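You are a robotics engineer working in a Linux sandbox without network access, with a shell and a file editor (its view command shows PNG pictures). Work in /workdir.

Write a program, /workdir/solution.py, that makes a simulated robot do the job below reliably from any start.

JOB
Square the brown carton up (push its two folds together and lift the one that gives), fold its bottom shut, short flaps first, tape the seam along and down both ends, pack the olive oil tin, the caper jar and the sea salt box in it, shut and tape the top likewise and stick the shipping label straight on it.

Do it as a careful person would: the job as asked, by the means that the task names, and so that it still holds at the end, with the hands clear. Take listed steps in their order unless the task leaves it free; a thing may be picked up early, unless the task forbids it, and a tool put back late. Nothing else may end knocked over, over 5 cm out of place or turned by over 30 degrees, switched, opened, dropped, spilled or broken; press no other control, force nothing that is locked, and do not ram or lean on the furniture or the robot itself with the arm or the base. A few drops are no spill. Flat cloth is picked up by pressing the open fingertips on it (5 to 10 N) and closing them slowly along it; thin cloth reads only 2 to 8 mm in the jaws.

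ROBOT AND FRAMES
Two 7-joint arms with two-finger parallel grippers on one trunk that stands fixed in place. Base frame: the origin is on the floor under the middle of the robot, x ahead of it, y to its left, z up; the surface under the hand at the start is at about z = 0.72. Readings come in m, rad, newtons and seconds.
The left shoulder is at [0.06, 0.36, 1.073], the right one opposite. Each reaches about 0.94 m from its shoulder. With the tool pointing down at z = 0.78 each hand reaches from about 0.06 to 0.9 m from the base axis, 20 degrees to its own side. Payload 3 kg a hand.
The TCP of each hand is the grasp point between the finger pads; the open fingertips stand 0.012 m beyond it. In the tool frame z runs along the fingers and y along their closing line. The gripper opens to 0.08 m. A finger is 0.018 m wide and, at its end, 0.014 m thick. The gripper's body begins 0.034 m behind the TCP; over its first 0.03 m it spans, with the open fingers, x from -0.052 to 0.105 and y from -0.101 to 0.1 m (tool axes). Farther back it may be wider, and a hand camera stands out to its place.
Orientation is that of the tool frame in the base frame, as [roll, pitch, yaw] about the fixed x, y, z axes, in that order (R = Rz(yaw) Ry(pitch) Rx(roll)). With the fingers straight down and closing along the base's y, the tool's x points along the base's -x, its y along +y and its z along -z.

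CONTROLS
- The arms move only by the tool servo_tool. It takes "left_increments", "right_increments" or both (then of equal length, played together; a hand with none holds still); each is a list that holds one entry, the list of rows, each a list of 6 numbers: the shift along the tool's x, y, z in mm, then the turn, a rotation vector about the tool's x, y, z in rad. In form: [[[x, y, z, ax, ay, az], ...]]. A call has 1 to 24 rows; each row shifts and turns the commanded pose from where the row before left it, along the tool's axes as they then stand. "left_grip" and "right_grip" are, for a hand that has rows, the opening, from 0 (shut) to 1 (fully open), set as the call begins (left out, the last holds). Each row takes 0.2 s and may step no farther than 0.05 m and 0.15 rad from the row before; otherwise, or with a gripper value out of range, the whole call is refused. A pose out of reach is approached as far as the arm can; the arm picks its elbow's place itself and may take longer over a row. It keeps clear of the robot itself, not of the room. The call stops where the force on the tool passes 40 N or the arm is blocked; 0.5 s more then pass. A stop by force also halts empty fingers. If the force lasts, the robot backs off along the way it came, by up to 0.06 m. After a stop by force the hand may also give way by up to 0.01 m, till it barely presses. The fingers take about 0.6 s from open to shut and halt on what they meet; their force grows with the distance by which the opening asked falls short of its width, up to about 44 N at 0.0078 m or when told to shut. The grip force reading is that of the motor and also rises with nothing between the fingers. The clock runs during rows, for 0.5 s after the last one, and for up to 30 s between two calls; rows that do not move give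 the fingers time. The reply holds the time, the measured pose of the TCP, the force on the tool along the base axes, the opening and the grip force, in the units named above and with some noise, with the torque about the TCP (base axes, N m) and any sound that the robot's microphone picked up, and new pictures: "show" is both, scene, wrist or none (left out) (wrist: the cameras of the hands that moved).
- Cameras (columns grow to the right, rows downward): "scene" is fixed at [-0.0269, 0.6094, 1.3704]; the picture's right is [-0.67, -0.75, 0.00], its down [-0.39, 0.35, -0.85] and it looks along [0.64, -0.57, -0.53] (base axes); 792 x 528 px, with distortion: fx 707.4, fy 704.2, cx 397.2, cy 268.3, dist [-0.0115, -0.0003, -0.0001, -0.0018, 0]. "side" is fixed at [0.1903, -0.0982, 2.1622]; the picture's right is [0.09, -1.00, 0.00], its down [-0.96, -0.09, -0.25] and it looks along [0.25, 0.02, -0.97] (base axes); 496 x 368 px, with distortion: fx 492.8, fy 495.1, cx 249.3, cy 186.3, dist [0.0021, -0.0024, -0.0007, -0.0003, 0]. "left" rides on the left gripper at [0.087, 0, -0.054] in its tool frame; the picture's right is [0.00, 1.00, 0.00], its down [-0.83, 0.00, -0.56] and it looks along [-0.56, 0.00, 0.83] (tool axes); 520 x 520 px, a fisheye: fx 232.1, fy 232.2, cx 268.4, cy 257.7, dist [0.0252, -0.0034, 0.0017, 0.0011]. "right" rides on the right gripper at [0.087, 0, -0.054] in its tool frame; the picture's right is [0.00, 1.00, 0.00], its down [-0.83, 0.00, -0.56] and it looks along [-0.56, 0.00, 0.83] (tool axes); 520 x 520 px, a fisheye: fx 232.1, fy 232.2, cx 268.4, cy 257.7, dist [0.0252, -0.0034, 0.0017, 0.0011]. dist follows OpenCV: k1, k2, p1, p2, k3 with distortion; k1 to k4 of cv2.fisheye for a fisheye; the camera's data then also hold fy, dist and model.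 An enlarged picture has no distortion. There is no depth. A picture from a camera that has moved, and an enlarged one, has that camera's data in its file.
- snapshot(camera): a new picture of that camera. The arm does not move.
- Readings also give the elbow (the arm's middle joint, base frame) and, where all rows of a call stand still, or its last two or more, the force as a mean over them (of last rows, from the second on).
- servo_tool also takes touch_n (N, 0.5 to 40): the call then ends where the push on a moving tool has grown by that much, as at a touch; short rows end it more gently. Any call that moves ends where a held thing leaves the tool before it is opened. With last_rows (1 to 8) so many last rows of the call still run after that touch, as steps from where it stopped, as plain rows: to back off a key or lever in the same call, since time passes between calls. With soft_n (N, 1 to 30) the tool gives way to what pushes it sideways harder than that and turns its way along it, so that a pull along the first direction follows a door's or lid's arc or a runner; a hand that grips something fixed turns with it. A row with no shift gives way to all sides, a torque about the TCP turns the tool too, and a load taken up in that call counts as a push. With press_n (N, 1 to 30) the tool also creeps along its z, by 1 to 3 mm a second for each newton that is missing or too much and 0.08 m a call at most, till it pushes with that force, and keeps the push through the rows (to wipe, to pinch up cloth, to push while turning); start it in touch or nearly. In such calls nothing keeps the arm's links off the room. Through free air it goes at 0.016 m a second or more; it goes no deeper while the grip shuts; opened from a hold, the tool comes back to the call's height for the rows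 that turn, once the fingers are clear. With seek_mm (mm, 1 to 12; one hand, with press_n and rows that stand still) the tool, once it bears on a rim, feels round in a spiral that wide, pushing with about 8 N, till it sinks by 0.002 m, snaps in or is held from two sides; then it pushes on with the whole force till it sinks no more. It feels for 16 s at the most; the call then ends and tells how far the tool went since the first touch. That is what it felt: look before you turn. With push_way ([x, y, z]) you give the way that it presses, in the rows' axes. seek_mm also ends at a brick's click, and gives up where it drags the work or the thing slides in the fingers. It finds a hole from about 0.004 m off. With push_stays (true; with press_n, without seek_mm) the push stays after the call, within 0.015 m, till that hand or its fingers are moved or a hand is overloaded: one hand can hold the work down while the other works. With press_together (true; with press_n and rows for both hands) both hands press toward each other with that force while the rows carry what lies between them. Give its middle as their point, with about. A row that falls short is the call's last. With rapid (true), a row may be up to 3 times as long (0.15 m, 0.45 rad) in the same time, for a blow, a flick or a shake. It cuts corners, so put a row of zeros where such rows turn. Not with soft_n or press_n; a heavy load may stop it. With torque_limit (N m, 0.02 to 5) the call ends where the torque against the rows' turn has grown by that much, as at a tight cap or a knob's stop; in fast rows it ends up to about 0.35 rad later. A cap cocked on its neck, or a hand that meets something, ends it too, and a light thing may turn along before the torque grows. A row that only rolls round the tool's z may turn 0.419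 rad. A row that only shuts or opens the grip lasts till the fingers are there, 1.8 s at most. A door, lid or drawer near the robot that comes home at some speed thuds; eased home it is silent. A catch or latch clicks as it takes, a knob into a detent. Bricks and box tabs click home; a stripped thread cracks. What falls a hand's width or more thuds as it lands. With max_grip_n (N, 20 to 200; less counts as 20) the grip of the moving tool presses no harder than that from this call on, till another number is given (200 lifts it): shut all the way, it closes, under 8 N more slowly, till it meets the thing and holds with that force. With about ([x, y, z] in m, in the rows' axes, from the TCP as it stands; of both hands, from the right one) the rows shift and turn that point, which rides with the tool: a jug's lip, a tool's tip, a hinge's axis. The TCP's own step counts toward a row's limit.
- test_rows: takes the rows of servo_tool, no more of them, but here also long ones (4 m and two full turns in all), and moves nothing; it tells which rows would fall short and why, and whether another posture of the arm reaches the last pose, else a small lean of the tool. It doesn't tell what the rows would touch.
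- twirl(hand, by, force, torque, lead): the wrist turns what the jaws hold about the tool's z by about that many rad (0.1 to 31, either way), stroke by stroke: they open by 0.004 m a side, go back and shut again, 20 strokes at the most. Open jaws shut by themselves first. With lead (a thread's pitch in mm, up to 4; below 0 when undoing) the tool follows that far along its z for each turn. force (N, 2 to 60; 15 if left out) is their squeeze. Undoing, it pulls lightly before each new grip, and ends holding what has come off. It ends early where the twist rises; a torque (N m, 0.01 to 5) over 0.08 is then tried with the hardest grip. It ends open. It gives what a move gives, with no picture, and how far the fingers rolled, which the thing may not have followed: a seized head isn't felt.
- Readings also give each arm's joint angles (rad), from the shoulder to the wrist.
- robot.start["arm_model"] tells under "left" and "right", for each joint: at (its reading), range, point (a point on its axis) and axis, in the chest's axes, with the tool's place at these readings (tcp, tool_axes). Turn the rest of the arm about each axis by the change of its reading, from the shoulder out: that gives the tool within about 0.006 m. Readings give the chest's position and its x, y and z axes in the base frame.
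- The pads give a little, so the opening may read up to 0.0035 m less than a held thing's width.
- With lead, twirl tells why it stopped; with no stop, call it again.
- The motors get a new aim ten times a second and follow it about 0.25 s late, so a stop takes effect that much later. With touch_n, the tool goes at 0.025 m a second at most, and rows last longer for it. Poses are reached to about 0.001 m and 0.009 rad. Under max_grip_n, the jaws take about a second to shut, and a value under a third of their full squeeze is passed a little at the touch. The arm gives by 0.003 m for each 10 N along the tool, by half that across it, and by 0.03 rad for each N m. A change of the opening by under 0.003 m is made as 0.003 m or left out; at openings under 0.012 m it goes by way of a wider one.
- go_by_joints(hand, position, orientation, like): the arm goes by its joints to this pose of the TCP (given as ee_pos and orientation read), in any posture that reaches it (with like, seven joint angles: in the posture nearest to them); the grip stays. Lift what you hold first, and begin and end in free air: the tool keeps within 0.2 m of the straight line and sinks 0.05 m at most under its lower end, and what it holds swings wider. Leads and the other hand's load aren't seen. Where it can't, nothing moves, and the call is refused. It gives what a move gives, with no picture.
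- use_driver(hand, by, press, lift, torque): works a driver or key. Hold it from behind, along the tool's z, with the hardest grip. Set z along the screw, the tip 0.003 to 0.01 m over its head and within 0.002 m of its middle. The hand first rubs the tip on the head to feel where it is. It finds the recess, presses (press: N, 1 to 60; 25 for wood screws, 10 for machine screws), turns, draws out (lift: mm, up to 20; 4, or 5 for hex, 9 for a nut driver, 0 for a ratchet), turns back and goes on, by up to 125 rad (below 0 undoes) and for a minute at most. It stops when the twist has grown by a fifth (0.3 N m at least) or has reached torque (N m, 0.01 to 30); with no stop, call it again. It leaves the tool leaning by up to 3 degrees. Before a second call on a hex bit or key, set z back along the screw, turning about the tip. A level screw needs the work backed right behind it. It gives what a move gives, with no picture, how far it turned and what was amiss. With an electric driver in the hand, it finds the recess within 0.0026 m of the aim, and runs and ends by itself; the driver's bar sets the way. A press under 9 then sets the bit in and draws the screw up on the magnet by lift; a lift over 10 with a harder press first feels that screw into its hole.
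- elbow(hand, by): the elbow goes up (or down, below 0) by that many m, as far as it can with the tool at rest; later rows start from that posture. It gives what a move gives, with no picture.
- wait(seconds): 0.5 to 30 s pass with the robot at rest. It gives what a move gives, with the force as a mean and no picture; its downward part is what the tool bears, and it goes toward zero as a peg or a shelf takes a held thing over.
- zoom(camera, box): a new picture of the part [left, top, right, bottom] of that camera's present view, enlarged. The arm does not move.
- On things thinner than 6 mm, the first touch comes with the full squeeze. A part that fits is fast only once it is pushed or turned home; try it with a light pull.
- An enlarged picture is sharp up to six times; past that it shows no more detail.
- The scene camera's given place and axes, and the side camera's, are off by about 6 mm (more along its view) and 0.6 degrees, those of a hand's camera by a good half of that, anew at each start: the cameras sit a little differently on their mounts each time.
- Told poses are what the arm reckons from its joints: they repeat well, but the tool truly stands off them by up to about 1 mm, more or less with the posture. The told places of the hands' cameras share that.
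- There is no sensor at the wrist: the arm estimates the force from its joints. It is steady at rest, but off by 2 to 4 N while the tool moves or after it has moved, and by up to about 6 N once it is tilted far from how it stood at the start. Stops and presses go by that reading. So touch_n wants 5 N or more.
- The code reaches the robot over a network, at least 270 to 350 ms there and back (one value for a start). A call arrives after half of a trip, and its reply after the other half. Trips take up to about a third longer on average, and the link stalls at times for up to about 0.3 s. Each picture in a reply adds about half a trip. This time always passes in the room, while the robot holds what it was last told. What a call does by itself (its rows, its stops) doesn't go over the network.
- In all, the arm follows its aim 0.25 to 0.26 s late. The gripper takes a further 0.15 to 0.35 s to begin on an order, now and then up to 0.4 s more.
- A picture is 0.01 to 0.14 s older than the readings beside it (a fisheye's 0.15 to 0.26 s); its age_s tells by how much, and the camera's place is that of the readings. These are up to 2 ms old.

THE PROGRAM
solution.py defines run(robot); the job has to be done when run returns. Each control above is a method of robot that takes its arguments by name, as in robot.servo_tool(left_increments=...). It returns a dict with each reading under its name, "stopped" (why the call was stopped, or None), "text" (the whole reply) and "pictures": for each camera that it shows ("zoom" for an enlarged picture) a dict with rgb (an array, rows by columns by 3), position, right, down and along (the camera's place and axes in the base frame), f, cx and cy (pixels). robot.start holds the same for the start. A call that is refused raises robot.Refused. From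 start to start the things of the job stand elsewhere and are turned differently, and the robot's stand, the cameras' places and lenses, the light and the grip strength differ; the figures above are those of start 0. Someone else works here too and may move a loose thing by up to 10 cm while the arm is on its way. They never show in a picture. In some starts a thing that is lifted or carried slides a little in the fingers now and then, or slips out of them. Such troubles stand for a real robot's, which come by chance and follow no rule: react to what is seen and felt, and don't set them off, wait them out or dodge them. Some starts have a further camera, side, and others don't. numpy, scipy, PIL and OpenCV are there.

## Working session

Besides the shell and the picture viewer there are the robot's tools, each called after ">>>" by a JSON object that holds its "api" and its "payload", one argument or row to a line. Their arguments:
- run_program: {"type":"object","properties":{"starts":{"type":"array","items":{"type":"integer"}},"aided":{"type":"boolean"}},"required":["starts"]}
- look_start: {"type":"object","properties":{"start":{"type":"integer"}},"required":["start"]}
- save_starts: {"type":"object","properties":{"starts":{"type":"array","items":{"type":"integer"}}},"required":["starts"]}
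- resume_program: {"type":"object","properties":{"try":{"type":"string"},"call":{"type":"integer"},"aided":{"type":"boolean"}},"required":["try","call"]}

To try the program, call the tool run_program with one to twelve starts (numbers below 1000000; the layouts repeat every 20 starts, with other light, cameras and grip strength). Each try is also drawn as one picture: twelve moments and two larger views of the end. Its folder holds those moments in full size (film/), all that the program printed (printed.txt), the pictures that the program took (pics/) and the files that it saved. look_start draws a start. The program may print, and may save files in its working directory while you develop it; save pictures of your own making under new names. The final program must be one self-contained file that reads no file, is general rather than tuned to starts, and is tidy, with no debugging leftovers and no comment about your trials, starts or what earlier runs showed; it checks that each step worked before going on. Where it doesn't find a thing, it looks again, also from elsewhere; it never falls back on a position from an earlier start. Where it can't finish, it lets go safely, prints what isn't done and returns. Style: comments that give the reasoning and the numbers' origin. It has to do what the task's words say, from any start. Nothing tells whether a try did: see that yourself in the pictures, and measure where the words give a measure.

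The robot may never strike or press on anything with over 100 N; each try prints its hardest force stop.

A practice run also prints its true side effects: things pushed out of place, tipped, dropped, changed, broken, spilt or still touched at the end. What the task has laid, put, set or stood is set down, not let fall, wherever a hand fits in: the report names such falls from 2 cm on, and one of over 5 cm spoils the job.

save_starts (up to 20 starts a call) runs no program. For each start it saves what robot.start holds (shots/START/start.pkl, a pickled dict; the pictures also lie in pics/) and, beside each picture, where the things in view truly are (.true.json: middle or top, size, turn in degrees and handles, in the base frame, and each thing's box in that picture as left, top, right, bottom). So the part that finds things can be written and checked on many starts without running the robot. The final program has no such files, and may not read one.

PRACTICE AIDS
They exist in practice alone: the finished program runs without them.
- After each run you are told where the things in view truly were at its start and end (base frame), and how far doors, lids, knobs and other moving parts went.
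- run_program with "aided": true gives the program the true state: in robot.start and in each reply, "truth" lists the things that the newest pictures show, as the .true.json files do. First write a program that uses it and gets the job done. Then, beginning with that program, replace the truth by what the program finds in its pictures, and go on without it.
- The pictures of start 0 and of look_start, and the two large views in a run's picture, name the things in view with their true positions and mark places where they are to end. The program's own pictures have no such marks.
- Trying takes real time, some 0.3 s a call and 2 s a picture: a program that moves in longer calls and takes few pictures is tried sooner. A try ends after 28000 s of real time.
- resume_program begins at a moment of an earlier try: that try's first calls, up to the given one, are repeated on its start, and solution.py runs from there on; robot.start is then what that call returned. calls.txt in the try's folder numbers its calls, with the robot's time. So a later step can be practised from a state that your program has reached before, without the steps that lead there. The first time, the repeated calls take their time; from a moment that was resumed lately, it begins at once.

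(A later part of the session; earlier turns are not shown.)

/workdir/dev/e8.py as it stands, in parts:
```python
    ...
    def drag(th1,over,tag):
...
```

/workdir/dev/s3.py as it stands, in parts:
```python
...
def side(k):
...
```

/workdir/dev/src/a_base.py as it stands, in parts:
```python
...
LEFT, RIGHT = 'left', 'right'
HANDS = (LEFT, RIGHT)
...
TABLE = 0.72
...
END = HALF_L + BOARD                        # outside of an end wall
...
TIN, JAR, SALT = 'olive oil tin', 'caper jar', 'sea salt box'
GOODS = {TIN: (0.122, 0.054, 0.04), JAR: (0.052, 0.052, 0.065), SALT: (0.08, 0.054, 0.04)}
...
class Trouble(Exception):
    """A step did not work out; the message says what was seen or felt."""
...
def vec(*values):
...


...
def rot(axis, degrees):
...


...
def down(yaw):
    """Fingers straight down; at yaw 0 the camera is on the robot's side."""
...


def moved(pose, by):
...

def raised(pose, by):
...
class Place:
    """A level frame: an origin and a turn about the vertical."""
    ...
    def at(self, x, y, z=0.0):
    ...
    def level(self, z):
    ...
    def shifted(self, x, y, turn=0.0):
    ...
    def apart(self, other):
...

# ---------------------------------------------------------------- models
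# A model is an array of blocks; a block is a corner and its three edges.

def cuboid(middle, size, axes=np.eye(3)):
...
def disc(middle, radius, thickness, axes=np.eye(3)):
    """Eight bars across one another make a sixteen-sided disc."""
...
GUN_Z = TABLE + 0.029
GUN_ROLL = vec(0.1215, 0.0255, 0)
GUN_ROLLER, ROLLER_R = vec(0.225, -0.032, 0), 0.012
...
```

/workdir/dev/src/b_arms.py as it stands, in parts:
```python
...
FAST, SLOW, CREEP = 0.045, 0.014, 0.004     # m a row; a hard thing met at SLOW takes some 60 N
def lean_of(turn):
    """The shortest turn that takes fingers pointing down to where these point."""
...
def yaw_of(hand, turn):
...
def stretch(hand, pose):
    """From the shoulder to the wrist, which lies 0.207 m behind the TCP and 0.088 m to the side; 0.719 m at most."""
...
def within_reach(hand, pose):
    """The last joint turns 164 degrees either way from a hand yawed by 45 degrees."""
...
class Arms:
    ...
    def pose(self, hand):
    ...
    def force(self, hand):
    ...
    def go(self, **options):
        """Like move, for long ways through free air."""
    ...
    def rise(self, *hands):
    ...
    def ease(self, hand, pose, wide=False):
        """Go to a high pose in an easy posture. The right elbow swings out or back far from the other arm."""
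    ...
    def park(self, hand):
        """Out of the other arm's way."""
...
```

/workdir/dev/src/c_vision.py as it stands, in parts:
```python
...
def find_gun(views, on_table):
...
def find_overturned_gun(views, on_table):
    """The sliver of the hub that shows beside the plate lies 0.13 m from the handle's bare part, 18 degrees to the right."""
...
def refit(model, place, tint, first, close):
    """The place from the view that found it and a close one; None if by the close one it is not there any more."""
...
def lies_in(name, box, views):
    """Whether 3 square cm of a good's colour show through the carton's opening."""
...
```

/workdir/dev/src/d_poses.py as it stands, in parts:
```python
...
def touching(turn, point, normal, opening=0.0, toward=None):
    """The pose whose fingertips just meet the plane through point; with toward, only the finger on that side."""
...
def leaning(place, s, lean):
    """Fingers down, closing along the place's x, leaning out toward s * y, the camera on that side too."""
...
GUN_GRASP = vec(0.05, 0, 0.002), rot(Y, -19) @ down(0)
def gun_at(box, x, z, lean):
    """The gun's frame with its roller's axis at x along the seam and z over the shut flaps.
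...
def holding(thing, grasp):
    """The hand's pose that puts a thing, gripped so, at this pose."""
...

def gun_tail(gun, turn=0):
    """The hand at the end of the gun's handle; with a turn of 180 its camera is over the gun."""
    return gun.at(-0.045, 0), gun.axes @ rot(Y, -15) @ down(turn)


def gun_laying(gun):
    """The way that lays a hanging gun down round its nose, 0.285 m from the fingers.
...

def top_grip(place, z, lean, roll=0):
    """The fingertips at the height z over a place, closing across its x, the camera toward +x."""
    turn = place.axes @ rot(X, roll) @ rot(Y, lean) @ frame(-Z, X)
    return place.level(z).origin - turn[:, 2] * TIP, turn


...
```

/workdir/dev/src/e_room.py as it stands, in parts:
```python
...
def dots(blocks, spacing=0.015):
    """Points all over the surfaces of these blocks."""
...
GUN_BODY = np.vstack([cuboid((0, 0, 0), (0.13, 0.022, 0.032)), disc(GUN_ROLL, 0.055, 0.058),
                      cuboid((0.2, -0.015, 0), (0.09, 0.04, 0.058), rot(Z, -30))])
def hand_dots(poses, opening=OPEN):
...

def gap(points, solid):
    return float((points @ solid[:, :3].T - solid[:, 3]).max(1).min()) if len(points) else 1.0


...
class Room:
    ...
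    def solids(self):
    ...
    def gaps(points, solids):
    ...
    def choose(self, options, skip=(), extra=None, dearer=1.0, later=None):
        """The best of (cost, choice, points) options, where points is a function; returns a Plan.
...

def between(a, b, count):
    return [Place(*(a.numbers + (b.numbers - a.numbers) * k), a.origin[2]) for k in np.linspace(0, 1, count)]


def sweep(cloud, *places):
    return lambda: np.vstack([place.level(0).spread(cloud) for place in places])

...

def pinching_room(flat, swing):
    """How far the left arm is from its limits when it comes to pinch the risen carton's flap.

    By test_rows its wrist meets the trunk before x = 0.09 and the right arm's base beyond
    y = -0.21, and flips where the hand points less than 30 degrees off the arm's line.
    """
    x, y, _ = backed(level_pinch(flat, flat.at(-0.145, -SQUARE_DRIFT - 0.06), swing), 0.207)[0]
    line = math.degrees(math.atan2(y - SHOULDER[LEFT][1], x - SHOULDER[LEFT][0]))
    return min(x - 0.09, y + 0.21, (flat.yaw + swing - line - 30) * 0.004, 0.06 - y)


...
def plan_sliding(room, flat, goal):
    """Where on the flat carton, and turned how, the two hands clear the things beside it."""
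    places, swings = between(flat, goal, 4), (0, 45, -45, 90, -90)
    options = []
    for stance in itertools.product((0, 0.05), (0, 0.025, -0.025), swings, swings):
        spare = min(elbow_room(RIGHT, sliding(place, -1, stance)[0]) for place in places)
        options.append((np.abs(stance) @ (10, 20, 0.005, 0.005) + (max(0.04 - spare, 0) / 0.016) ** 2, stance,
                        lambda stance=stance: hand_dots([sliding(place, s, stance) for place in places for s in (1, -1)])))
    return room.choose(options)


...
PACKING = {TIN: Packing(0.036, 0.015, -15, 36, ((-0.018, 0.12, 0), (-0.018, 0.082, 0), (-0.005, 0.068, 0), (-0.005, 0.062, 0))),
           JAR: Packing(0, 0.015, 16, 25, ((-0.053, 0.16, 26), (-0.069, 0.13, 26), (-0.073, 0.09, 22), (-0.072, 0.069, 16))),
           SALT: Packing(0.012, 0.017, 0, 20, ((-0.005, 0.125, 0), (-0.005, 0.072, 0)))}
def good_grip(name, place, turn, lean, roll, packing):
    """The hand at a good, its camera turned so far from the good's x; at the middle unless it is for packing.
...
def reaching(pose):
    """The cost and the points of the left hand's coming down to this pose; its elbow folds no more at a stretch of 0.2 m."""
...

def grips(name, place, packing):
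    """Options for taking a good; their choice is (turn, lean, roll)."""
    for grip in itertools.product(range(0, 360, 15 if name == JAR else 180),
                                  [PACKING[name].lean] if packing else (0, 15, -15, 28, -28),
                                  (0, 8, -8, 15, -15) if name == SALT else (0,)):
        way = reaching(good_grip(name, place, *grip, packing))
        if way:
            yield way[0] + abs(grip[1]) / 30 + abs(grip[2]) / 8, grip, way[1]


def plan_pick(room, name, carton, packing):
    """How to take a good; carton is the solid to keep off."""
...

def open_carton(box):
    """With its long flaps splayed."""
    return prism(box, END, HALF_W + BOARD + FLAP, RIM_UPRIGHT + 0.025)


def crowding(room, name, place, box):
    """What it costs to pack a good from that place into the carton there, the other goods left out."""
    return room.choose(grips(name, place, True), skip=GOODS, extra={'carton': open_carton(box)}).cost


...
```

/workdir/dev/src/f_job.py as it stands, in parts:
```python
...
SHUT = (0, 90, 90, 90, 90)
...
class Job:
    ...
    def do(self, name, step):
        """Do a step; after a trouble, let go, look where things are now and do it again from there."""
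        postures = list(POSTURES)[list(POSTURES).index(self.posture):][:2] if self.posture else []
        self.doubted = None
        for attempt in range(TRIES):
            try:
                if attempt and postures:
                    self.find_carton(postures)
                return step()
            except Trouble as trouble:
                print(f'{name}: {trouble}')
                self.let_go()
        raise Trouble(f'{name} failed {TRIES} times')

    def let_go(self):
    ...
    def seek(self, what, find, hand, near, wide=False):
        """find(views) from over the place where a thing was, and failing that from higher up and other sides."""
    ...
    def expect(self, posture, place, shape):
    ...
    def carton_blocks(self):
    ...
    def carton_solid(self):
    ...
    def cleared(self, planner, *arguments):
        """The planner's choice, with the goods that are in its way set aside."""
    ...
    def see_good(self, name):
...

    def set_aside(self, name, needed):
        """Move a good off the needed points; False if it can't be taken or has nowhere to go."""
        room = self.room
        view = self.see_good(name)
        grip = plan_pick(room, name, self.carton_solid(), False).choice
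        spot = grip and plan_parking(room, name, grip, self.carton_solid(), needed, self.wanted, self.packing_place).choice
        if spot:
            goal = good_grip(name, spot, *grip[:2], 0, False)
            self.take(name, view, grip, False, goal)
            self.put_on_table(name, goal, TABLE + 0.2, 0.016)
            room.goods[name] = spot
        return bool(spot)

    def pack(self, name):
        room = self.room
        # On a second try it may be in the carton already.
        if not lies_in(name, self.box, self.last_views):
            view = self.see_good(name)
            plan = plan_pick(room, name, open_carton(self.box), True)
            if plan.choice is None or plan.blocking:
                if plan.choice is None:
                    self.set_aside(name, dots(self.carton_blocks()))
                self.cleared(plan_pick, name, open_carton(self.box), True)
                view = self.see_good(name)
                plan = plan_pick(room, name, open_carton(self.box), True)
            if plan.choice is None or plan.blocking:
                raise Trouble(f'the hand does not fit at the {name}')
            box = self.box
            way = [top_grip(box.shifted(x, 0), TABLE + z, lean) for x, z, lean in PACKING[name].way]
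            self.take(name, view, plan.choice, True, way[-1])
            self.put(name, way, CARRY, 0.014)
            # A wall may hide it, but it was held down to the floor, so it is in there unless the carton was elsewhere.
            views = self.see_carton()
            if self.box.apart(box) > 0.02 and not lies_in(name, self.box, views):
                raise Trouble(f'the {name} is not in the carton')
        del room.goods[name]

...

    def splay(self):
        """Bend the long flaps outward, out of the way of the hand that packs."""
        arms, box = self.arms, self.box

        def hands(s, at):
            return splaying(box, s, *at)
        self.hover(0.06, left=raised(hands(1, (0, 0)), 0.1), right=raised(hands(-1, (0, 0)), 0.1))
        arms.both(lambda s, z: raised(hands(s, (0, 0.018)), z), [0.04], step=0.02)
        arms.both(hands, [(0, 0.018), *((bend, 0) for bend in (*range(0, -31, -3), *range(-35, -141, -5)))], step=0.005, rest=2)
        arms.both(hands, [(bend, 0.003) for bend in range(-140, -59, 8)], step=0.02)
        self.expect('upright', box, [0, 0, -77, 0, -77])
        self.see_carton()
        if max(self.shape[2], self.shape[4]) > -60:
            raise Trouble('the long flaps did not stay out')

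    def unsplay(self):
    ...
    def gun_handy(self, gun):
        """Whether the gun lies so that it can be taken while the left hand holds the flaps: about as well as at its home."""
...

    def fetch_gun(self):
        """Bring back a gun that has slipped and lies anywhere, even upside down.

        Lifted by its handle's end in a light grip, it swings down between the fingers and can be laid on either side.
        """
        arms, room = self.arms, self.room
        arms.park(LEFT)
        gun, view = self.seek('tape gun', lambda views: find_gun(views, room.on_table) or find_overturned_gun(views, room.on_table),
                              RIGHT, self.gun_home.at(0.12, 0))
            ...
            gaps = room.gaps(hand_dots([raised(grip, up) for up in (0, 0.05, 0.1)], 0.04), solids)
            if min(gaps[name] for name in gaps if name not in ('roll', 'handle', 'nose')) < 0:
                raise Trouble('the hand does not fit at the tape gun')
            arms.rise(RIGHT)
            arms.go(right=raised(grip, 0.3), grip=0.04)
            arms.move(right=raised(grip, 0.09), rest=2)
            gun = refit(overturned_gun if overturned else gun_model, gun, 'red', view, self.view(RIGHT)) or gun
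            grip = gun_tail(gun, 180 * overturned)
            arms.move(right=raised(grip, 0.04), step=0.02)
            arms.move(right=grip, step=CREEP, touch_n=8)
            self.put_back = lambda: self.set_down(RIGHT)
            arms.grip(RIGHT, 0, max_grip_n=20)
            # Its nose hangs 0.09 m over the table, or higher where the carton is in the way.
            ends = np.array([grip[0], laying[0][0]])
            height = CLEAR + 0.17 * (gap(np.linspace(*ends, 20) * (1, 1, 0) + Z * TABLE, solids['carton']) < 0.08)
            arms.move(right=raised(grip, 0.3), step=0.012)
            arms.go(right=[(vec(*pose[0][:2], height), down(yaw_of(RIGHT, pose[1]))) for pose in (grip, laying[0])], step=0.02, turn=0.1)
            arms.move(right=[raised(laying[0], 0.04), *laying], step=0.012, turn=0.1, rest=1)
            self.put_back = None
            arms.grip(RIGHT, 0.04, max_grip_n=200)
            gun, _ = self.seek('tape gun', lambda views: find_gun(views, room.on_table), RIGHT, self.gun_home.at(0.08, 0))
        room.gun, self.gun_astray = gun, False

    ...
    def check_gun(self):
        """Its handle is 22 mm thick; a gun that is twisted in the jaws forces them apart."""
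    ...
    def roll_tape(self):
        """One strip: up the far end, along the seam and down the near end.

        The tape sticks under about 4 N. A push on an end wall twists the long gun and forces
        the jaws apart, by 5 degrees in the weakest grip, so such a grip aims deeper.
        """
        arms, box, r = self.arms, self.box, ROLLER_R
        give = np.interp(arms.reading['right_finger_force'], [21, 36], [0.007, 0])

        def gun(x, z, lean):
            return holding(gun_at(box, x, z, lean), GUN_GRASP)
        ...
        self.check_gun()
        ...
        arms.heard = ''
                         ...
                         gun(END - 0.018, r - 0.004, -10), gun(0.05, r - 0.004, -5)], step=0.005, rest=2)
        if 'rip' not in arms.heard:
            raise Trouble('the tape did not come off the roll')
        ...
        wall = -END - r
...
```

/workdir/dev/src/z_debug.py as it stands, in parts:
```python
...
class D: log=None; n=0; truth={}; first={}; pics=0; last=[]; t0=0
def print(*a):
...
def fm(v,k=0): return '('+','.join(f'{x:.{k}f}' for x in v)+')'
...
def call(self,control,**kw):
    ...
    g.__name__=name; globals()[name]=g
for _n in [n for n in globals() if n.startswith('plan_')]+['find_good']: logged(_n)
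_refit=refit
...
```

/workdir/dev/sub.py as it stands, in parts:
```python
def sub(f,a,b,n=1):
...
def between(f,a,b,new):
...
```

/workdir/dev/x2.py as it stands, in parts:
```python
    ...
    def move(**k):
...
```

```bash
cd /workdir/dev; cp -r src src_bak9; cat > /tmp/e.py <<'E'
from sub import *
sub('d','''def gun_tail(gun, turn=0):
    """The hand at the end of the gun's handle; with a turn of 180 its camera is over the gun."""
    return gun.at(-0.045, 0), gun.axes @ rot(Y, -15) @ down(turn)
''','''def overturned(gun):
    return gun.origin[2] < GUN_Z


def gun_tail(gun):
    """The hand at the end of the gun's handle. At an overturned gun it is turned round, so that both are laid down alike."""
    return gun.at(-0.045, 0), gun.axes @ rot(Y, -15) @ down(180 * overturned(gun))
''')
sub('d','''def top_grip(''','''def dragging(top, goal, azimuth, lean, opening):
    """The way of fingertips that bear on a Place on a thing's top and take it to goal."""
    return [touching(leaning(place.shifted(0, 0, azimuth), 1, lean), place.origin, Z, opening) for place in between(top, goal, 5)]


def top_grip(''')
sub('e','''def between(a, b, count):
    return [Place(*(a.numbers + (b.numbers - a.numbers) * k), a.origin[2]) for k in np.linspace(0, 1, count)]


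''','')
sub('a','''# ---------------------------------------------------------------- models
''','''def between(a, b, count):
    return [Place(*(a.numbers + (b.numbers - a.numbers) * k), a.origin[2]) for k in np.linspace(0, 1, count)]


# ---------------------------------------------------------------- models
''')
sub('e','''(max(0.04 - spare, 0) / 0.016) ** 2, stance,''','''(max(0.06 - spare, 0) / 0.02) ** 2, stance,''')
sub('e','''def pinching_room(''','''def far_lean(room, box):
    """The steepest lean of the gun at the far end that the arm reaches and the things there leave room for."""
    for lean in (-36, -33, -30, -27):
        spots = [gun_at(box, END + ROLLER_R - 0.009, z, lean) for z in (-0.04, 0)]
        poses = [holding(spot, GUN_GRASP) for spot in spots]
        points = np.vstack([hand_dots(poses, 0.022), *(origin + dots(GUN_BODY) @ axes.T for origin, axes in spots)])
        if max(stretch(RIGHT, pose) for pose in poses) < 0.714 and min(room.gaps(points, room.solids()).values()) > 0.001:
            return lean
    return -25


GUN_PARTS = 'roll', 'handle', 'nose'


def reachable(hand, poses):
    return all(within_reach(hand, pose) and stretch(hand, pose) > 0.205 for pose in poses)


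def tail_cost(room, gun, carton):
    """What it costs to take the gun, were it to lie there, by the end of its handle."""
    poses = [raised(gun_tail(gun), up) for up in (0, 0.05, 0.1, 0.3)]
    return room.choose([(0, gun, lambda: hand_dots(poses, 0.04))] * reachable(RIGHT, poses),
                       skip=GUN_PARTS, extra={'carton': carton}, dearer=math.inf).cost


def plan_dragging(room, hand, top, opening, body, own, carton, taking):
    """How to drag a thing out from where the hand does not fit round it; the choice is the hand's way.

    top is a Place on its top, body are its points about that, own the names
    of its solids, and taking tells what it costs to take it once top is elsewhere.
    """
    def poses(choice):
        way = dragging(top, *choice, opening)
        return [*(raised(way[0], up) for up in (0.3, 0.1, 0.05)), *way, raised(way[-1], 0.05)]

    options = []
    for bearing, length, turn in itertools.product(range(0, 360, 30), (0.05, 0.09, 0.13), (0, 40, -40)):
        goal = Place(*(top.origin + rot(Z, bearing) @ X * length)[:2], top.yaw + turn, top.origin[2])
        if room.on_table(*goal.origin[:2], 0.06):
            cost = length / 0.08 + abs(turn) / 30 + taking(goal)
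            options += [(cost + choice[2] / 30, choice, lambda choice=choice: np.vstack(
                [hand_dots(poses(choice), opening), sweep(body, *between(top, choice[0], 4)[1:])()]))
                for choice in itertools.product([goal], range(0, 360, 30), (0, 18, 35)) if cost < 12]
    plan = room.choose(options, skip=own, extra={'carton': carton}, dearer=math.inf,
                       later=lambda choice: 0 if reachable(hand, poses(choice)) else math.inf)
    return plan._replace(choice=plan.choice and dragging(top, *plan.choice, opening))


def pinching_room(''')
sub('f','''    def set_aside(self, name, needed):''','''    def drag(self, hand, top, opening, body, own, taking):
        """Drag a thing under the fingertips to where it can be taken; the arguments are those of plan_dragging."""
        arms = self.arms
        way = plan_dragging(self.room, hand, top, opening, body, own, self.carton_solid(), taking).choice
        if not way:
            raise Trouble('there is no room to drag a thing clear')
        arms.ease(hand, raised(way[0], 0.3))
        arms.move(**{hand: raised(way[0], 0.025)}, grip=opening, step=0.025)
        arms.move(**{hand: raised(way[0], -0.01)}, step=CREEP, touch_n=7)
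        # 4 mm past the touch make some 14 N, and the fingers' ends grip twice as well as the table.
        depth = arms.aim[hand][0][2] - way[0][0][2] - 0.004
        arms.move(**{hand: [raised(pose, depth) for pose in way]}, step=0.008, turn=0.08, rest=1)
        arms.move(**{hand: raised(way[-1], 0.03)}, step=0.01)
        arms.rise(hand)

    def drag_good(self, name):
        room, carton = self.room, self.carton_solid()
        height = GOODS[name][2]
        self.drag(LEFT, room.goods[name].level(TABLE + height), 0.008, dots(cuboid((0, 0, TABLE + height / 2), GOODS[name])), (name,),
                  lambda place: room.choose(grips(name, place, False), skip=(name,), extra={'carton': carton}, dearer=math.inf).cost)

    def set_aside(self, name, needed):''')
between('f','''        if not lies_in(name, self.box, self.last_views):
            view''','''            if plan.choice is None or plan.blocking:
                raise Trouble(f'the hand does not fit at the {name}')''','''        if not lies_in(name, self.box, self.last_views):
            view = self.see_good(name)
            plan = plan_pick(room, name, open_carton(self.box), True)
            if plan.choice is None or plan.blocking or not self.splayed():
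                self.make_way_to(name)
                view = self.see_good(name)
                plan = plan_pick(room, name, open_carton(self.box), True)
''')
sub('f','''    def pack(self, name):''','''    def make_way_to(self, name):
        """Let the hand get at a good that is to be packed. One that has been put under a splayed flap needs that flap up first."""
        room = self.room
        if self.splayed() and plan_pick(room, name, open_carton(self.box), True).choice is None:
            if not self.set_aside(name, dots(self.carton_blocks())):
                self.unsplay()
        if not self.splayed():
            needed = sweep(self.clouds.top, self.box)()
            if crowding(room, name, room.goods[name], self.box) > 8 and not self.set_aside(name, needed):
                # The jar would topple, but the hand gets round it anywhere.
                if name != JAR:
                    self.drag_good(name)
                if not self.set_aside(name, needed):
                    raise Trouble(f'the {name} is too near the carton')
            self.splay()
        self.cleared(plan_pick, name, open_carton(self.box), True)

    def pack(self, name):''')
sub('f','''    def splay(self):''','''    def splayed(self):
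        return max(self.shape[2], self.shape[4]) < -60

    def splay(self):''')
sub('f','''        if max(self.shape[2], self.shape[4]) > -60:
            raise Trouble('the long flaps did not stay out')''','''        if not self.splayed():
            raise Trouble('the long flaps did not stay out')''')
between('f','''    def fetch_gun(self):''','''            arms.move(right=raised(grip, 0.04), step=0.02)''','''    def see_stray_gun(self, near):
        on_table = self.room.on_table
        return self.seek('tape gun', lambda views: find_gun(views, on_table) or find_overturned_gun(views, on_table), RIGHT, near)

    def drag_gun(self, gun):
        """By its roll, which is 0.11 m across and so takes the open hand's fingers."""
        flip = vec(1, -1 if overturned(gun) else 1, 1)
        x, y, _ = GUN_ROLL * flip
        self.drag(RIGHT, gun.shifted(x, y).level(TABLE + 0.056), 0.07, (dots(GUN_BODY) - GUN_ROLL) * flip + Z * GUN_Z, GUN_PARTS,
                  lambda roll: tail_cost(self.room, roll.shifted(-x, -y).level(gun.origin[2]), self.carton_solid()))

    def fetch_gun(self):
        """Bring back a gun that has slipped and lies anywhere, even upside down.

        Lifted by its handle's end in a light grip, it swings down between the fingers and can be laid on either side.
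        """
        arms, room, carton = self.arms, self.room, self.carton_solid()
        arms.park(LEFT)
        gun, view = self.see_stray_gun(self.gun_home.at(0.12, 0))
        if overturned(gun) or not self.gun_handy(gun) or gun.apart(self.gun_home) > 0.04:
            for _ in range(2):
                if tail_cost(room, gun, carton) > 12:
                    self.drag_gun(gun)
                    gun, view = self.see_stray_gun(arms.aim[RIGHT][0])
            if tail_cost(room, gun, carton) > 12:
                raise Trouble('the hand does not fit at the tape gun')
            laying = gun_laying(self.gun_home)
            arms.ease(RIGHT, raised(gun_tail(gun), 0.3))
            arms.move(right=raised(gun_tail(gun), 0.09), grip=0.04, rest=2)
            grip = gun_tail(refit(overturned_gun if overturned(gun) else gun_model, gun, 'red', view, self.view(RIGHT)) or gun)
''')
sub('f','''Z * TABLE, solids['carton']) < 0.08)''','''Z * TABLE, carton) < 0.08)''')
sub('f','''            except Trouble as trouble:
                print(f'The tape gun is not back in its place: {trouble}')
''','''            except Trouble as trouble:
                if self.posture == 'upended':
                    raise
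                print(f'The tape gun is not back in its place: {trouble}')
''')
between('f','''        The tape sticks under about 4 N.''','''        if 'rip' not in arms.heard:''','''        The tape sticks under about 4 N. A push on an end wall twists the long gun and forces the jaws
        apart, by 5 degrees in the weakest grip. So such a grip aims deeper, and leans the gun to shorten the lever.
        """
        arms, box, r = self.arms, self.box, ROLLER_R
        strength, short = arms.reading['right_finger_force'], 0.0
        give, far = np.interp(strength, [21, 36], [0.007, 0]), far_lean(self.room, box) if strength < 26 else -25

        def gun(x, z, lean):
            return holding(gun_at(box, x, z, lean), moved(GUN_GRASP, X * short))
        arms.go(right=[moved(gun(0.06, 0.11, -10), -box.y * 0.1), gun(END + 0.01, 0.07, -12), gun(END + r + 0.012, 0.02, -18)],
                step=0.03, turn=0.1)
        self.check_gun()
        arms.move(right=gun(END + r + 0.012, -0.04, -25), step=0.02)
        weight = arms.force(RIGHT)[2]
        arms.move(right=gun(END + r - 0.009, -0.04, far), step=0.003, turn=0.03, rest=2)
        arms.heard = ''
        # The roller clears the step at the ends of the flaps: pushed ahead of the hand, it would jam there.
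        arms.move(right=[gun(END + r - 0.009 - give, -0.004, far), gun(END + r - 0.006 - give, 0.006, far + 1),
                         gun(END + 0.004 - give / 3, r + 0.005, -20), gun(END - 0.012, r + 0.005, -12),
                         gun(END - 0.018, r - 0.004, -10)], step=0.005, rest=2)
        # These 4 mm make 10 to 18 N, unless the gun was gripped nearer to its nose than it seemed.
        while arms.force(RIGHT)[2] - weight < 7 and short < 0.009:
            short += 0.002
            arms.move(right=gun(END - 0.018, r - 0.004, -10), rest=2)
        arms.move(right=gun(0.05, r - 0.004, -5), step=0.005)
''')
E
PYTHONPATH=.:$PYTHONPATH python /tmp/e.py; cat sub.py; grep -n "def moved" -A3 src/a_base.py; grep -n "def refit" -A16 src/c_vision.py; sed -n '/def pack/,/del room/p' src/f_job.py; sed -n '/def fetch_gun/,/room.gun, self/p' src/f_job.py | tail -18
```

```text
def sub(f,a,b,n=1):
    f='/workdir/dev/src/'+{'a':'a_base','b':'b_arms','c':'c_vision','d':'d_poses','e':'e_room','f':'f_job','z':'z_debug'}[f]+'.py'
    s=open(f).read(); assert a in s,(f,a); assert n==0 or s.count(a)==1,(s.count(a),a); open(f,'w').write(s.replace(a,b))
def between(f,a,b,new):
    f='/workdir/dev/src/'+{'a':'a_base','b':'b_arms','c':'c_vision','d':'d_poses','e':'e_room','f':'f_job','z':'z_debug'}[f]+'.py'
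    s=open(f).read(); assert s.count(a)==1,(s.count(a),a); i=s.index(a); j=s.index(b,i) if b else len(s); open(f,'w').write(s[:i]+new+s[j:])
76:def moved(pose, by):
77-    return pose[0] + by, pose[1]
78-
79-
323:def refit(model, place, tint, first, close):
324-    """The place from the view that found it and a close one; None if by the close one it is not there any more."""
325-    numbers, agree = fit(model, place.numbers, (0.005, 0.005, 4), [close], tint)
326-    if agree < 0.2 or Place(*numbers).apart(place) > 0.012:
327-        return None
328-    return Place(*fit(model, numbers, (0.005, 0.005, 4), [first, close], tint, reaches=(5, 3, 2, 2))[0], place.origin[2])
329-
330-
331-def likeliest(model, shape, near, views):
332-    """Where within 0.18 m of a place the carton of this shape lies best inside its colour, for three ranges of yaw."""
333-    cloud = dots(model(vec(0, 0, 0, *shape)), 0.02)
334-    cloud = cloud[::len(cloud) // 200]
335-    shifts = np.array([(x, y, 0) for x, y in around(near, 0.18, 0.015)])
336-    for yaws in near.yaw + np.arange(-90, 91, 9).reshape(3, -1):
337-        scores = {}
338-        for yaw in yaws:
339-            points = shifts[:, None] + cloud @ rot(Z, yaw).T
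    def pack(self, name):
        room = self.room
        # On a second try it may be in the carton already.
        if not lies_in(name, self.box, self.last_views):
            view = self.see_good(name)
            plan = plan_pick(room, name, open_carton(self.box), True)
            if plan.choice is None or plan.blocking or not self.splayed():
                self.make_way_to(name)
                view = self.see_good(name)
                plan = plan_pick(room, name, open_carton(self.box), True)
            if plan.choice is None or plan.blocking:
                raise Trouble(f'the hand does not fit at the {name}')
            box = self.box
            way = [top_grip(box.shifted(x, 0), TABLE + z, lean) for x, z, lean in PACKING[name].way]
            self.take(name, view, plan.choice, True, way[-1])
            self.put(name, way, CARRY, 0.014)
            # A wall may hide it, but it was held down to the floor, so it is in there unless the carton was elsewhere.
            views = self.see_carton()
            if self.box.apart(box) > 0.02 and not lies_in(name, self.box, views):
                raise Trouble(f'the {name} is not in the carton')
        del room.goods[name]
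            laying = gun_laying(self.gun_home)
            arms.ease(RIGHT, raised(gun_tail(gun), 0.3))
            arms.move(right=raised(gun_tail(gun), 0.09), grip=0.04, rest=2)
            grip = gun_tail(refit(overturned_gun if overturned(gun) else gun_model, gun, 'red', view, self.view(RIGHT)) or gun)
            arms.move(right=raised(grip, 0.04), step=0.02)
            arms.move(right=grip, step=CREEP, touch_n=8)
            self.put_back = lambda: self.set_down(RIGHT)
            arms.grip(RIGHT, 0, max_grip_n=20)
            # Its nose hangs 0.09 m over the table, or higher where the carton is in the way.
            ends = np.array([grip[0], laying[0][0]])
            height = CLEAR + 0.17 * (gap(np.linspace(*ends, 20) * (1, 1, 0) + Z * TABLE, carton) < 0.08)
            arms.move(right=raised(grip, 0.3), step=0.012)
            arms.go(right=[(vec(*pose[0][:2], height), down(yaw_of(RIGHT, pose[1]))) for pose in (grip, laying[0])], step=0.02, turn=0.1)
            arms.move(right=[raised(laying[0], 0.04), *laying], step=0.012, turn=0.1, rest=1)
            self.put_back = None
            arms.grip(RIGHT, 0.04, max_grip_n=200)
            gun, _ = self.seek('tape gun', lambda views: find_gun(views, room.on_table), RIGHT, self.gun_home.at(0.08, 0))
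        room.gun, self.gun_astray = gun, False
```

```bash
cd /workdir/dev; python p5.py $(seq 0 9) > /tmp/p5a.txt 2>&1 & python p5.py $(seq 10 19) > /tmp/p5b.txt 2>&1; wait; cat > /tmp/e.py <<'E'
from sub import *
sub('e','''def gap(points, solid):''','''def good_dots(name):
    middle = 0, 0, TABLE + GOODS[name][2] / 2
    return dots(disc(middle, GOODS[JAR][0] / 2, GOODS[JAR][2]) if name == JAR else cuboid(middle, GOODS[name]))


def gap(points, solid):''')
between('e','def grips(name, place, packing):','def open_carton(box):','''def grips(name, place, packing, carton):
    """Options for taking a good, unless it is under a flap; their choice is (turn, lean, roll)."""
    if gap(sweep(good_dots(name), place)(), carton) < -0.003:
        return
    for grip in itertools.product(range(0, 360, 15 if name == JAR else 180),
                                  [PACKING[name].lean] if packing else (0, 15, -15, 28, -28),
                                  (0, 8, -8, 15, -15) if name == SALT else (0,)):
        way = reaching(good_grip(name, place, *grip, packing))
        if way:
            yield way[0] + abs(grip[1]) / 30 + abs(grip[2]) / 8, grip, way[1]


def plan_pick(room, name, carton, packing, place=None):
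    """How to take a good, from where it is or from that place; carton is the solid to keep off."""
    return room.choose(grips(name, place or room.goods[name], packing, carton), skip=(name,), extra={'carton': carton},
                       dearer=2 if packing else math.inf)


''')
sub('e','''room.choose(grips(name, place, True), skip=GOODS''','''room.choose(grips(name, place, True, open_carton(box)), skip=GOODS''')
between('f','    def drag_good(self, name):','    def set_aside(','')
sub('f','''                    self.drag_good(name)
''','''                    self.drag(LEFT, room.goods[name].level(TABLE + GOODS[name][2]), 0.008, good_dots(name), (name,),
                              lambda place: plan_pick(room, name, self.carton_solid(), False, place).cost)
''')
sub('z','''if n.startswith('plan_')]''','''if n.startswith('plan_') and n not in('plan_pick','plan_dragging')]''')
E
PYTHONPATH=.:$PYTHONPATH python /tmp/e.py; python p5.py $(seq 0 9) > /tmp/p5c.txt 2>&1 & python p5.py $(seq 10 19) > /tmp/p5d.txt 2>&1; wait; cat /tmp/p5a.txt /tmp/p5b.txt | sed 's/ [0-9]*s$//' > /tmp/o1; cat /tmp/p5c.txt /tmp/p5d.txt | sed 's/ [0-9]*s$//' > /tmp/o2; diff /tmp/o1 /tmp/o2 | cut -c1-400; grep -c FAIL /tmp/o2; grep -c "^ *[0-9]* .*squ" /tmp/o2; grep -n "GOODS =" src/a_base.py
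```

```text
0
20
41:GOODS = {TIN: (0.122, 0.054, 0.04), JAR: (0.052, 0.052, 0.065), SALT: (0.08, 0.054, 0.04)}
```

```bash
cd /workdir/dev; sed -i 's/carton) < -0.003:/carton) < -0.005:/' src/e_room.py; cat > x6.py <<'E'
_st=Job.shut_and_tape
def shut_and_tape(self):
    if not getattr(self,'_x',0):
        self._x=1; self.arms.aim={h:self.arms.pose(h) for h in HANDS}; self.arms.wide=True; D.n=160
        self.expect('upended',Place(.483,-.212,39.1),SHUT); self.gun_home=self.room.gun=Place(.472,-.507,10.4,GUN_Z); self.gun_astray=True; self.put_back=self.put_gun
        raise Trouble('slipped')
    return _st(self)
Job.shut_and_tape=shut_and_tape
_fg=Job.drag
def drag(self,hand,*a):
    mv=self.arms.move
    def move(**k):
        r=mv(**k); p=self.arms.call('snapshot',camera=hand); cv2.imwrite(f'f{D.n}.png',p['pictures'][hand]['rgb'][...,::-1])
        t=[t for t in p.get('truth',[]) if t['name']==('red tape gun' if hand==RIGHT else a[3][0])]
        print('  f',D.n,fm(self.arms.pose(hand)[0]*1000),'yaw%.0f lean%.0f'%(yaw_of(hand,self.arms.aim[hand][1]),np.degrees(np.linalg.norm(lean_of(self.arms.aim[hand][1])))),fm(self.arms.force(hand)),t and (t[0]['centre'],t[0]['yaw'],t[0]['tilt'])); return r
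    self.arms.move=move; t=time.process_time()
    try: _fg(self,hand,*a)
    finally: del self.arms.move; print('  drag cpu',time.process_time()-t)
Job.drag=drag
E
./B 081_start125 5 last=7 x6.py; sed -n 158,161p ../runs/081_start125/calls.txt | cut -c1-100
```

```text
resume 081_start125 call 98
158 358.4 s go_by_joints
159 360.1 s servo_tool
160 360.4 s snapshot
161 360.8 s snapshot
```

>>> {"api": "resume_program", "payload": {
  "try": "081_start125",
  "call": 159,
  "aided": true
}}

```text
start 125: the program ran to its end; ended at 545 s after 82 calls; force stops 0; side effects: none; picture: runs/089_start125/film.png
truly, at the start (base frame, m): brown carton middle [0.518, -0.125, 0.722], turned -90.0 degrees; olive oil tin middle [0.422, 0.161, 0.74], turned -37.0 degrees; brown carton inside top [0.473, -0.125, 0.793], turned -90.0 degrees; caper jar middle [0.596, 0.136, 0.753], turned -19.0 degrees; sea salt box middle [0.755, 0.088, 0.74], turned -98.0 degrees; shipping label middle [0.743, -0.045, 0.795], turned -90.0 degrees; brown carton back top flap middle [0.604, -0.265, 0.731], turned to 0.0 degrees (shut 90.0, open 0.0); brown carton back wall middle [0.518, -0.265, 0.731], turned to 178.0 degrees (shut 90.0, open 0.0); brown carton right top flap middle [0.6, -0.3, 0.724], turned to -0.0 degrees (shut 90.0, open 0.0); brown carton right wall middle [0.518, -0.3, 0.724], turned to 2.0 degrees (shut 90.0, open 0.0); brown carton front top flap middle [0.604, -0.125, 0.722], turned to 0.0 degrees (shut 90.0, open 0.0); brown carton left top flap middle [0.6, -0.09, 0.728], turned to 0.0 degrees (shut 90.0, open 0.0); brown carton back bottom flap middle [0.432, -0.265, 0.731], turned to 0.0 degrees (shut 90.0, open 0.0); brown carton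 left wall middle [0.518, -0.09, 0.728], turned to 2.0 degrees (shut 90.0, open 0.0); brown carton right bottom flap middle [0.436, -0.3, 0.724], turned to -0.0 degrees (shut 90.0, open 0.0); brown carton front bottom flap middle [0.432, -0.125, 0.722], turned to 0.0 degrees (shut 90.0, open 0.0)
truly, at the end (base frame, m): brown carton middle [0.494, -0.094, 0.829], turned -100.0 degrees; olive oil tin middle [0.422, 0.161, 0.74], turned -37.0 degrees; brown carton inside top [0.526, -0.172, 0.826], turned -100.0 degrees; caper jar middle [0.596, 0.136, 0.753], turned -19.0 degrees; sea salt box middle [0.755, 0.088, 0.74], turned -98.0 degrees; shipping label middle [0.743, -0.045, 0.795], turned -90.0 degrees; brown carton right top flap middle [0.4, -0.154, 0.935], turned to 0.0 degrees (shut 90.0, open 0.0); brown carton right wall middle [0.481, -0.168, 0.935], turned to 88.2 degrees (shut 90.0, open 0.0); brown carton right bottom flap middle [0.528, -0.176, 0.9], turned to 89.9 degrees (shut 90.0, open 0.0); brown carton front top flap middle [0.409, -0.08, 0.829], turned to 0.7 degrees (shut 90.0, open 0.0); brown carton back bottom flap middle [0.526, -0.209, 0.83], turned to 90.2 degrees (shut 90.0, open 0.0); brown carton back wall middle [0.47, -0.236, 0.828], turned to 91.8 degrees (shut 90.0, open 0.0); brown carton front bottom flap middle [0.538, -0.138, 0.828], turned to 90.2 degrees (shut 90.0, open 0.0); brown carton back top flap middle [0.385, -0.221, 0.828], turned to 0.8 degrees (shut 90.0, open 0.0); brown carton left bottom flap middle [0.529, -0.17, 0.757], turned to 89.9 degrees (shut 90.0, open 0.0); brown carton left top flap middle [0.401, -0.148, 0.722], turned to 0.0 degrees (shut 90.0, open 0.0)
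truly, parts that move: brown carton back top flap turns from 90 (shut) to 0 (open) degrees: 0 at the start, -2.1 to 0.9 on the way, 0.8 at the end; brown carton back wall turns from 90 (shut) to 0 (open) degrees: 178 at the start, 81.5 to 178 on the way, 91.8 at the end; brown carton right top flap turns from 90 (shut) to 0 (open) degrees: -0 at the start, -0 to -0 on the way, 0 at the end; brown carton right wall turns from 90 (shut) to 0 (open) degrees: 2 at the start, 2 to 98.5 on the way, 88.2 at the end; brown carton front top flap turns from 90 (shut) to 0 (open) degrees: 0 at the start, 0 to 3.8 on the way, 0.7 at the end; brown carton left top flap turns from 90 (shut) to 0 (open) degrees: 0 at the start, 0 to 0 on the way, 0 at the end; brown carton back bottom flap turns from 90 (shut) to 0 (open) degrees: 0 at the start, -1.3 to 90.3 on the way, 90.2 at the end; brown carton left wall turns from 90 (shut) to 0 (open) degrees: 2 at the start, 2 to 98.5 on the way, 88.2 at the end
```

```bash
cd /workdir/dev; grep -v "a0\.[0-4]" ../runs/089_start125/log.txt | cut -c1-170 | tail -32; ./M @89_125 3 520 "f*" 
```

```text
[5] shutting and taping the bottom #99 t361
shutting and taping the bottom: slipped
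  TROUBLE1 #160 shut_and_tape:2693 
  #169 see (447,-166,47.8) d(-6,1) (2,79,60,80,66) a0.61 e(-0.2,0.2,0.0)max0.8 dyaw-0.2 kbf=90 fbf=90 lbf=90 lw=88 rbf=90
  #169 see (447,-166,47.7) d(-6,1) (2,90,90,90,90) a0.68 e(-0.2,0.3,0.0)max0.8 dyaw-0.3 kbf=90 fbf=90 lbf=90 lw=88 rbf=90
  #173 see (447,-166,47.7) d(-0,0) (2,90,90,90,90) a0.73 e(-0.3,0.5,0.0)max1.3 dyaw-0.3 kbf=90 fbf=90 lbf=90 lw=88 rbf=90
  #177 see (447,-165,47.6) d(0,0) (2,90,90,90,90) a0.70 e(-0.1,1.0,0.0)max2.0 dyaw-0.4 kbf=90 fbf=90 lbf=90 lw=88 rbf=90
  tape (1.000,0.064,0.066) v176l
  find_gun gun (588,-165,-127.7) e(0.2,0.2,0.3)
  f 184 (532,-471,1100) yaw-13 lean0 (-0,1,-1) []
  f 187 (536,-278,815) yaw142 lean18 (-0,0,1) ([0.548, -0.243, 0.749], -128.0, 0)
  #188 servo stopped in row 9 (right hand): the force on the tool changed by as much as was asked; the commanded pose now lies on the row's line, as far along as the tool
  f 189 (536,-278,788) yaw142 lean18 (-1,0,-0) ([0.548, -0.243, 0.749], -128.0, 0)
  f 191 (536,-410,788) yaw102 lean18 (2,4,9) ([0.564, -0.381, 0.75], -162.0, 3)
  f 193 (534,-410,820) yaw102 lean18 (-0,-1,1) ([0.564, -0.381, 0.749], -163.0, 0)
  f 195 (534,-411,1100) yaw102 lean18 (-0,1,-1) ([0.564, -0.381, 0.749], -163.0, 0)
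  drag cpu 2.1629736289999997
  #197 moved red tape gun (548,-243,749)->(564,-381,749) yaw-163.0 tilt0
  find_gun gun (640,-338,-161.7) e(0.8,-0.9,1.3)
  refit v201r (643,-338,-162.7) e(-1.7,-0.5,0.3) a0.70 d3.1
  #215 moved red tape gun (564,-381,749)->(563,-472,749) yaw10.0 tilt0
  find_gun gun (483,-503,10.6) e(2.4,0.7,0.6)
[6] laying it on its end #215 t484
  plan_clamping (447,-165,0.0)  0.0s
  hover v219l (-0.3,-0.7) 0.1 a0.72 b0.04
  #229 see (451,-165,0.3) d(4,0) (1,90,90,90,90) a0.72 e(-0.3,0.3,0.0)max0.7 dyaw0.3 kbf=90 fbf=90 lbf=90 lw=88 rbf=90
  plan_on_end (481,-165,-10.0)  0.0s
  #241 see (482,-167,-9.8) d(1,-2) (0,-2,-0,1) a0.63 e(-0.2,-1.7,0.2)max4.8 dyaw0.2 kbf=90 fbf=90 lbf=90 lw=88 rbf=90
DONE t544
```

```bash
cd /workdir/dev; sed -n '/\[10\]/,$p' ../runs/081_start129/log.txt | grep -v "a0\.[0-4]" | cut -c1-150 | head -12; cat > x7.py <<'E'
_pk=Job.pack
def pack(self,name):
    if not getattr(self,'_x',0):
        self._x=1; self.arms.aim={h:self.arms.pose(h) for h in HANDS}
        raise Trouble('moved')
    return _pk(self,name)
Job.pack=pack
_sc=Job.see_carton
def see_carton(self,*a,**k):
    if not getattr(self,'_y',0):
        self._y=1; self.arms.aim={h:self.arms.pose(h) for h in HANDS}
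    return _sc(self,*a,**k)
Job.see_carton=see_carton
E
./B 081_start129 10 x7.py
```

```text
[10] packing the caper jar #306 t696
  #309 moved red tape gun (652,-64,1036)->(502,-574,749) yaw11.0 tilt0
  find_good jar (345,42,-90.0) e(0.8,0.5,0.0)
  plan_pick (165, 16, 0)  0.0s
  refit v313l (345,41,-90.0) e(0.4,-0.2,0.0) a0.79 d1.0
  #315 moved caper jar (345,41,753)->(388,-45,753) yaw83.0 tilt0
packing the caper jar: the caper jar has been moved
  TROUBLE2 #315 <lambda>:2410 pack:1854 take:1786 
  #324 see (450,-201,43.5) d(-0,0) (-1,-1,-78,3,-72) a0.83 e(-0.4,0.5,0.3)max1.2 dyaw-0.5 kbf=90 ktf=-74 fbf=90 ftf=-78 lbf=90 lw=88
  #324 see (450,-201,43.5) d(-0,0) (-1,-1,-78,3,-72) a0.82 e(-0.4,0.5,0.3)max1.2 dyaw-0.5 kbf=90 ktf=-74 fbf=90 ftf=-78 lbf=90 lw=88
  #328 see (449,-201,43.5) d(-0,-0) (-1,-1,-78,3,-71) a0.85 e(-0.6,0.2,0.3)max1.1 dyaw-0.5 kbf=90 ktf=-74 fbf=90 ftf=-78 lbf=90 lw=88
  find_good jar (388,-43,-90.0) e(1.7,0.2,0.0)
resume 081_start129 call 306
```

>>> {"api": "resume_program", "payload": {
  "try": "081_start129",
  "call": 328,
  "aided": true
}}

```text
start 129: the program ran to its end; ended at 1510 s after 381 calls; force stops 0; side effects: none; picture: runs/090_start129/film.png
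truly, at the start (base frame, m): brown carton middle [0.468, -0.225, 0.722], turned -90.0 degrees; olive oil tin middle [0.466, 0.073, 0.74], turned -25.0 degrees; brown carton inside top [0.423, -0.225, 0.793], turned -90.0 degrees; caper jar middle [0.403, -0.058, 0.753], turned 127.0 degrees; sea salt box middle [0.663, 0.035, 0.74], turned 92.0 degrees; shipping label middle [0.693, -0.145, 0.795], turned -90.0 degrees; green lid middle [0.463, 0.165, 0.732], turned -90.0 degrees; blue lid middle [0.548, 0.165, 0.732], turned -90.0 degrees; oregano pot middle [0.463, 0.24, 0.743], turned -90.0 degrees; salt pot middle [0.548, 0.24, 0.743], turned -90.0 degrees; oil cruet middle [0.633, 0.24, 0.767], turned -90.0 degrees; yellow stopper middle [0.633, 0.165, 0.733], turned -90.0 degrees; black lid middle [0.378, 0.165, 0.732], turned -90.0 degrees; pepper pot middle [0.378, 0.24, 0.743], turned -90.0 degrees; brown carton back wall middle [0.468, -0.365, 0.731], turned to 178.0 degrees (shut 90.0, open 0.0); brown carton back bottom flap middle [0.382, -0.365, 0.731], turned to 0.0 degrees (shut 90.0, open 0.0)
truly, at the end (base frame, m): brown carton middle [0.439, -0.225, 0.772], turned -16.0 degrees; olive oil tin middle [0.442, -0.299, 0.746], turned 164.0 degrees; brown carton inside top [0.42, -0.294, 0.728], turned -16.0 degrees; caper jar middle [0.352, -0.275, 0.76], turned -50.0 degrees; sea salt box middle [0.427, -0.296, 0.786], turned -15.0 degrees; shipping label middle [0.473, -0.173, 0.72], turned 164.0 degrees; red tape gun middle [0.502, -0.572, 0.749], turned 11.0 degrees; label feeder middle [0.719, -0.145, 0.757], turned -90.0 degrees; yellow stopper middle [0.633, 0.165, 0.733], turned -90.0 degrees; brown carton back top flap middle [0.412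, -0.33, 0.823], turned to 90.2 degrees (shut 90.0, open 0.0); oil cruet middle [0.633, 0.24, 0.767], turned -90.0 degrees; brown carton back wall middle [0.402, -0.364, 0.772], turned to 90.9 degrees (shut 90.0, open 0.0); brown carton right top flap middle [0.489, -0.314, 0.819], turned to 89.9 degrees (shut 90.0, open 0.0); blue lid middle [0.548, 0.165, 0.732], turned -90.0 degrees
truly, parts that move: brown carton back wall turns from 90 (shut) to 0 (open) degrees: 178 at the start, 81.8 to 178 on the way, 90.9 at the end; brown carton back bottom flap turns from 90 (shut) to 0 (open) degrees: 0 at the start, -1.3 to 90.3 on the way, 90 at the end; brown carton back top flap turns from 90 (shut) to 0 (open) degrees: 0 at the start, -141.2 to 90.4 on the way, 90.2 at the end; brown carton right top flap turns from 90 (shut) to 0 (open) degrees: -0 at the start, -3.9 to 95.5 on the way, 89.9 at the end; brown carton right wall turns from 90 (shut) to 0 (open) degrees: 2 at the start, 2 to 98.2 on the way, 89.1 at the end; brown carton right bottom flap turns from 90 (shut) to 0 (open) degrees: -0 at the start, -0 to 151.3 on the way, 89.7 at the end; brown carton front top flap turns from 90 (shut) to 0 (open) degrees: 0 at the start, -145.4 to 90.3 on the way, 90.2 at the end; brown carton left top flap turns from 90 (shut) to 0 (open) degrees: 0 at the start, -1.7 to 108.3 on the way, 89.9 at the end
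```

```bash
cd /workdir/dev; ./G 090 | grep -v "moved red" | cut -c1-190 | head -70
```

```text
== 090_start129
[10] #311
packing the caper jar: moved
  TROUBLE1 #311 <lambda>:2526 pack:2690
  #365 moved caper jar (388,-45,753)->(389,26,753) yaw38.0 tilt0
  #399 moved caper jar (389,26,753)->(399,-250,760) yaw10.0 tilt0
[11] #400
  #422 moved sea salt box (663,35,740)->(456,-197,786) yaw44.0 tilt3
[14] #457
  #480 moved olive oil tin (465,-186,746)->(462,-193,746) yaw-136.0 tilt3
  #480 moved caper jar (398,-250,760)->(397,-259,760) yaw10.0 tilt0
  #480 moved sea salt box (455,-197,786)->(452,-204,786) yaw44.0 tilt3
  gun lifted handle (-16.2,0.6,0.2) centre (83.9,18.1,-0.2) ff41 o22.1
  gun after handle (-16.4,0.4,-0.1) centre (84.7,17.4,0.0) ff42 o22.1
  tape (1.000,0.072,0.072) v535l
[15] #536
  find_label bel None
  label None true (220.6,-125.0,-27.8) -44 tilt 0
  #553 moved olive oil tin (462,-193,746)->(442,-299,746) yaw164.0 tilt3
  #553 moved caper jar (397,-259,760)->(353,-275,760) yaw-50.0 tilt0
  #553 moved sea salt box (452,-204,786)->(428,-296,786) yaw-15.0 tilt3
sticking the label on: the label is not on the carton
  TROUBLE2 #591 stick_label:2511
sticking the label on: the label is nowhere to be seen
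  TROUBLE3 #622 stick_label:2499 take_label:2477 seek:1719
FAILED #684 Trouble('sticking the label on failed 4 times')
run:2678 do:1661
```

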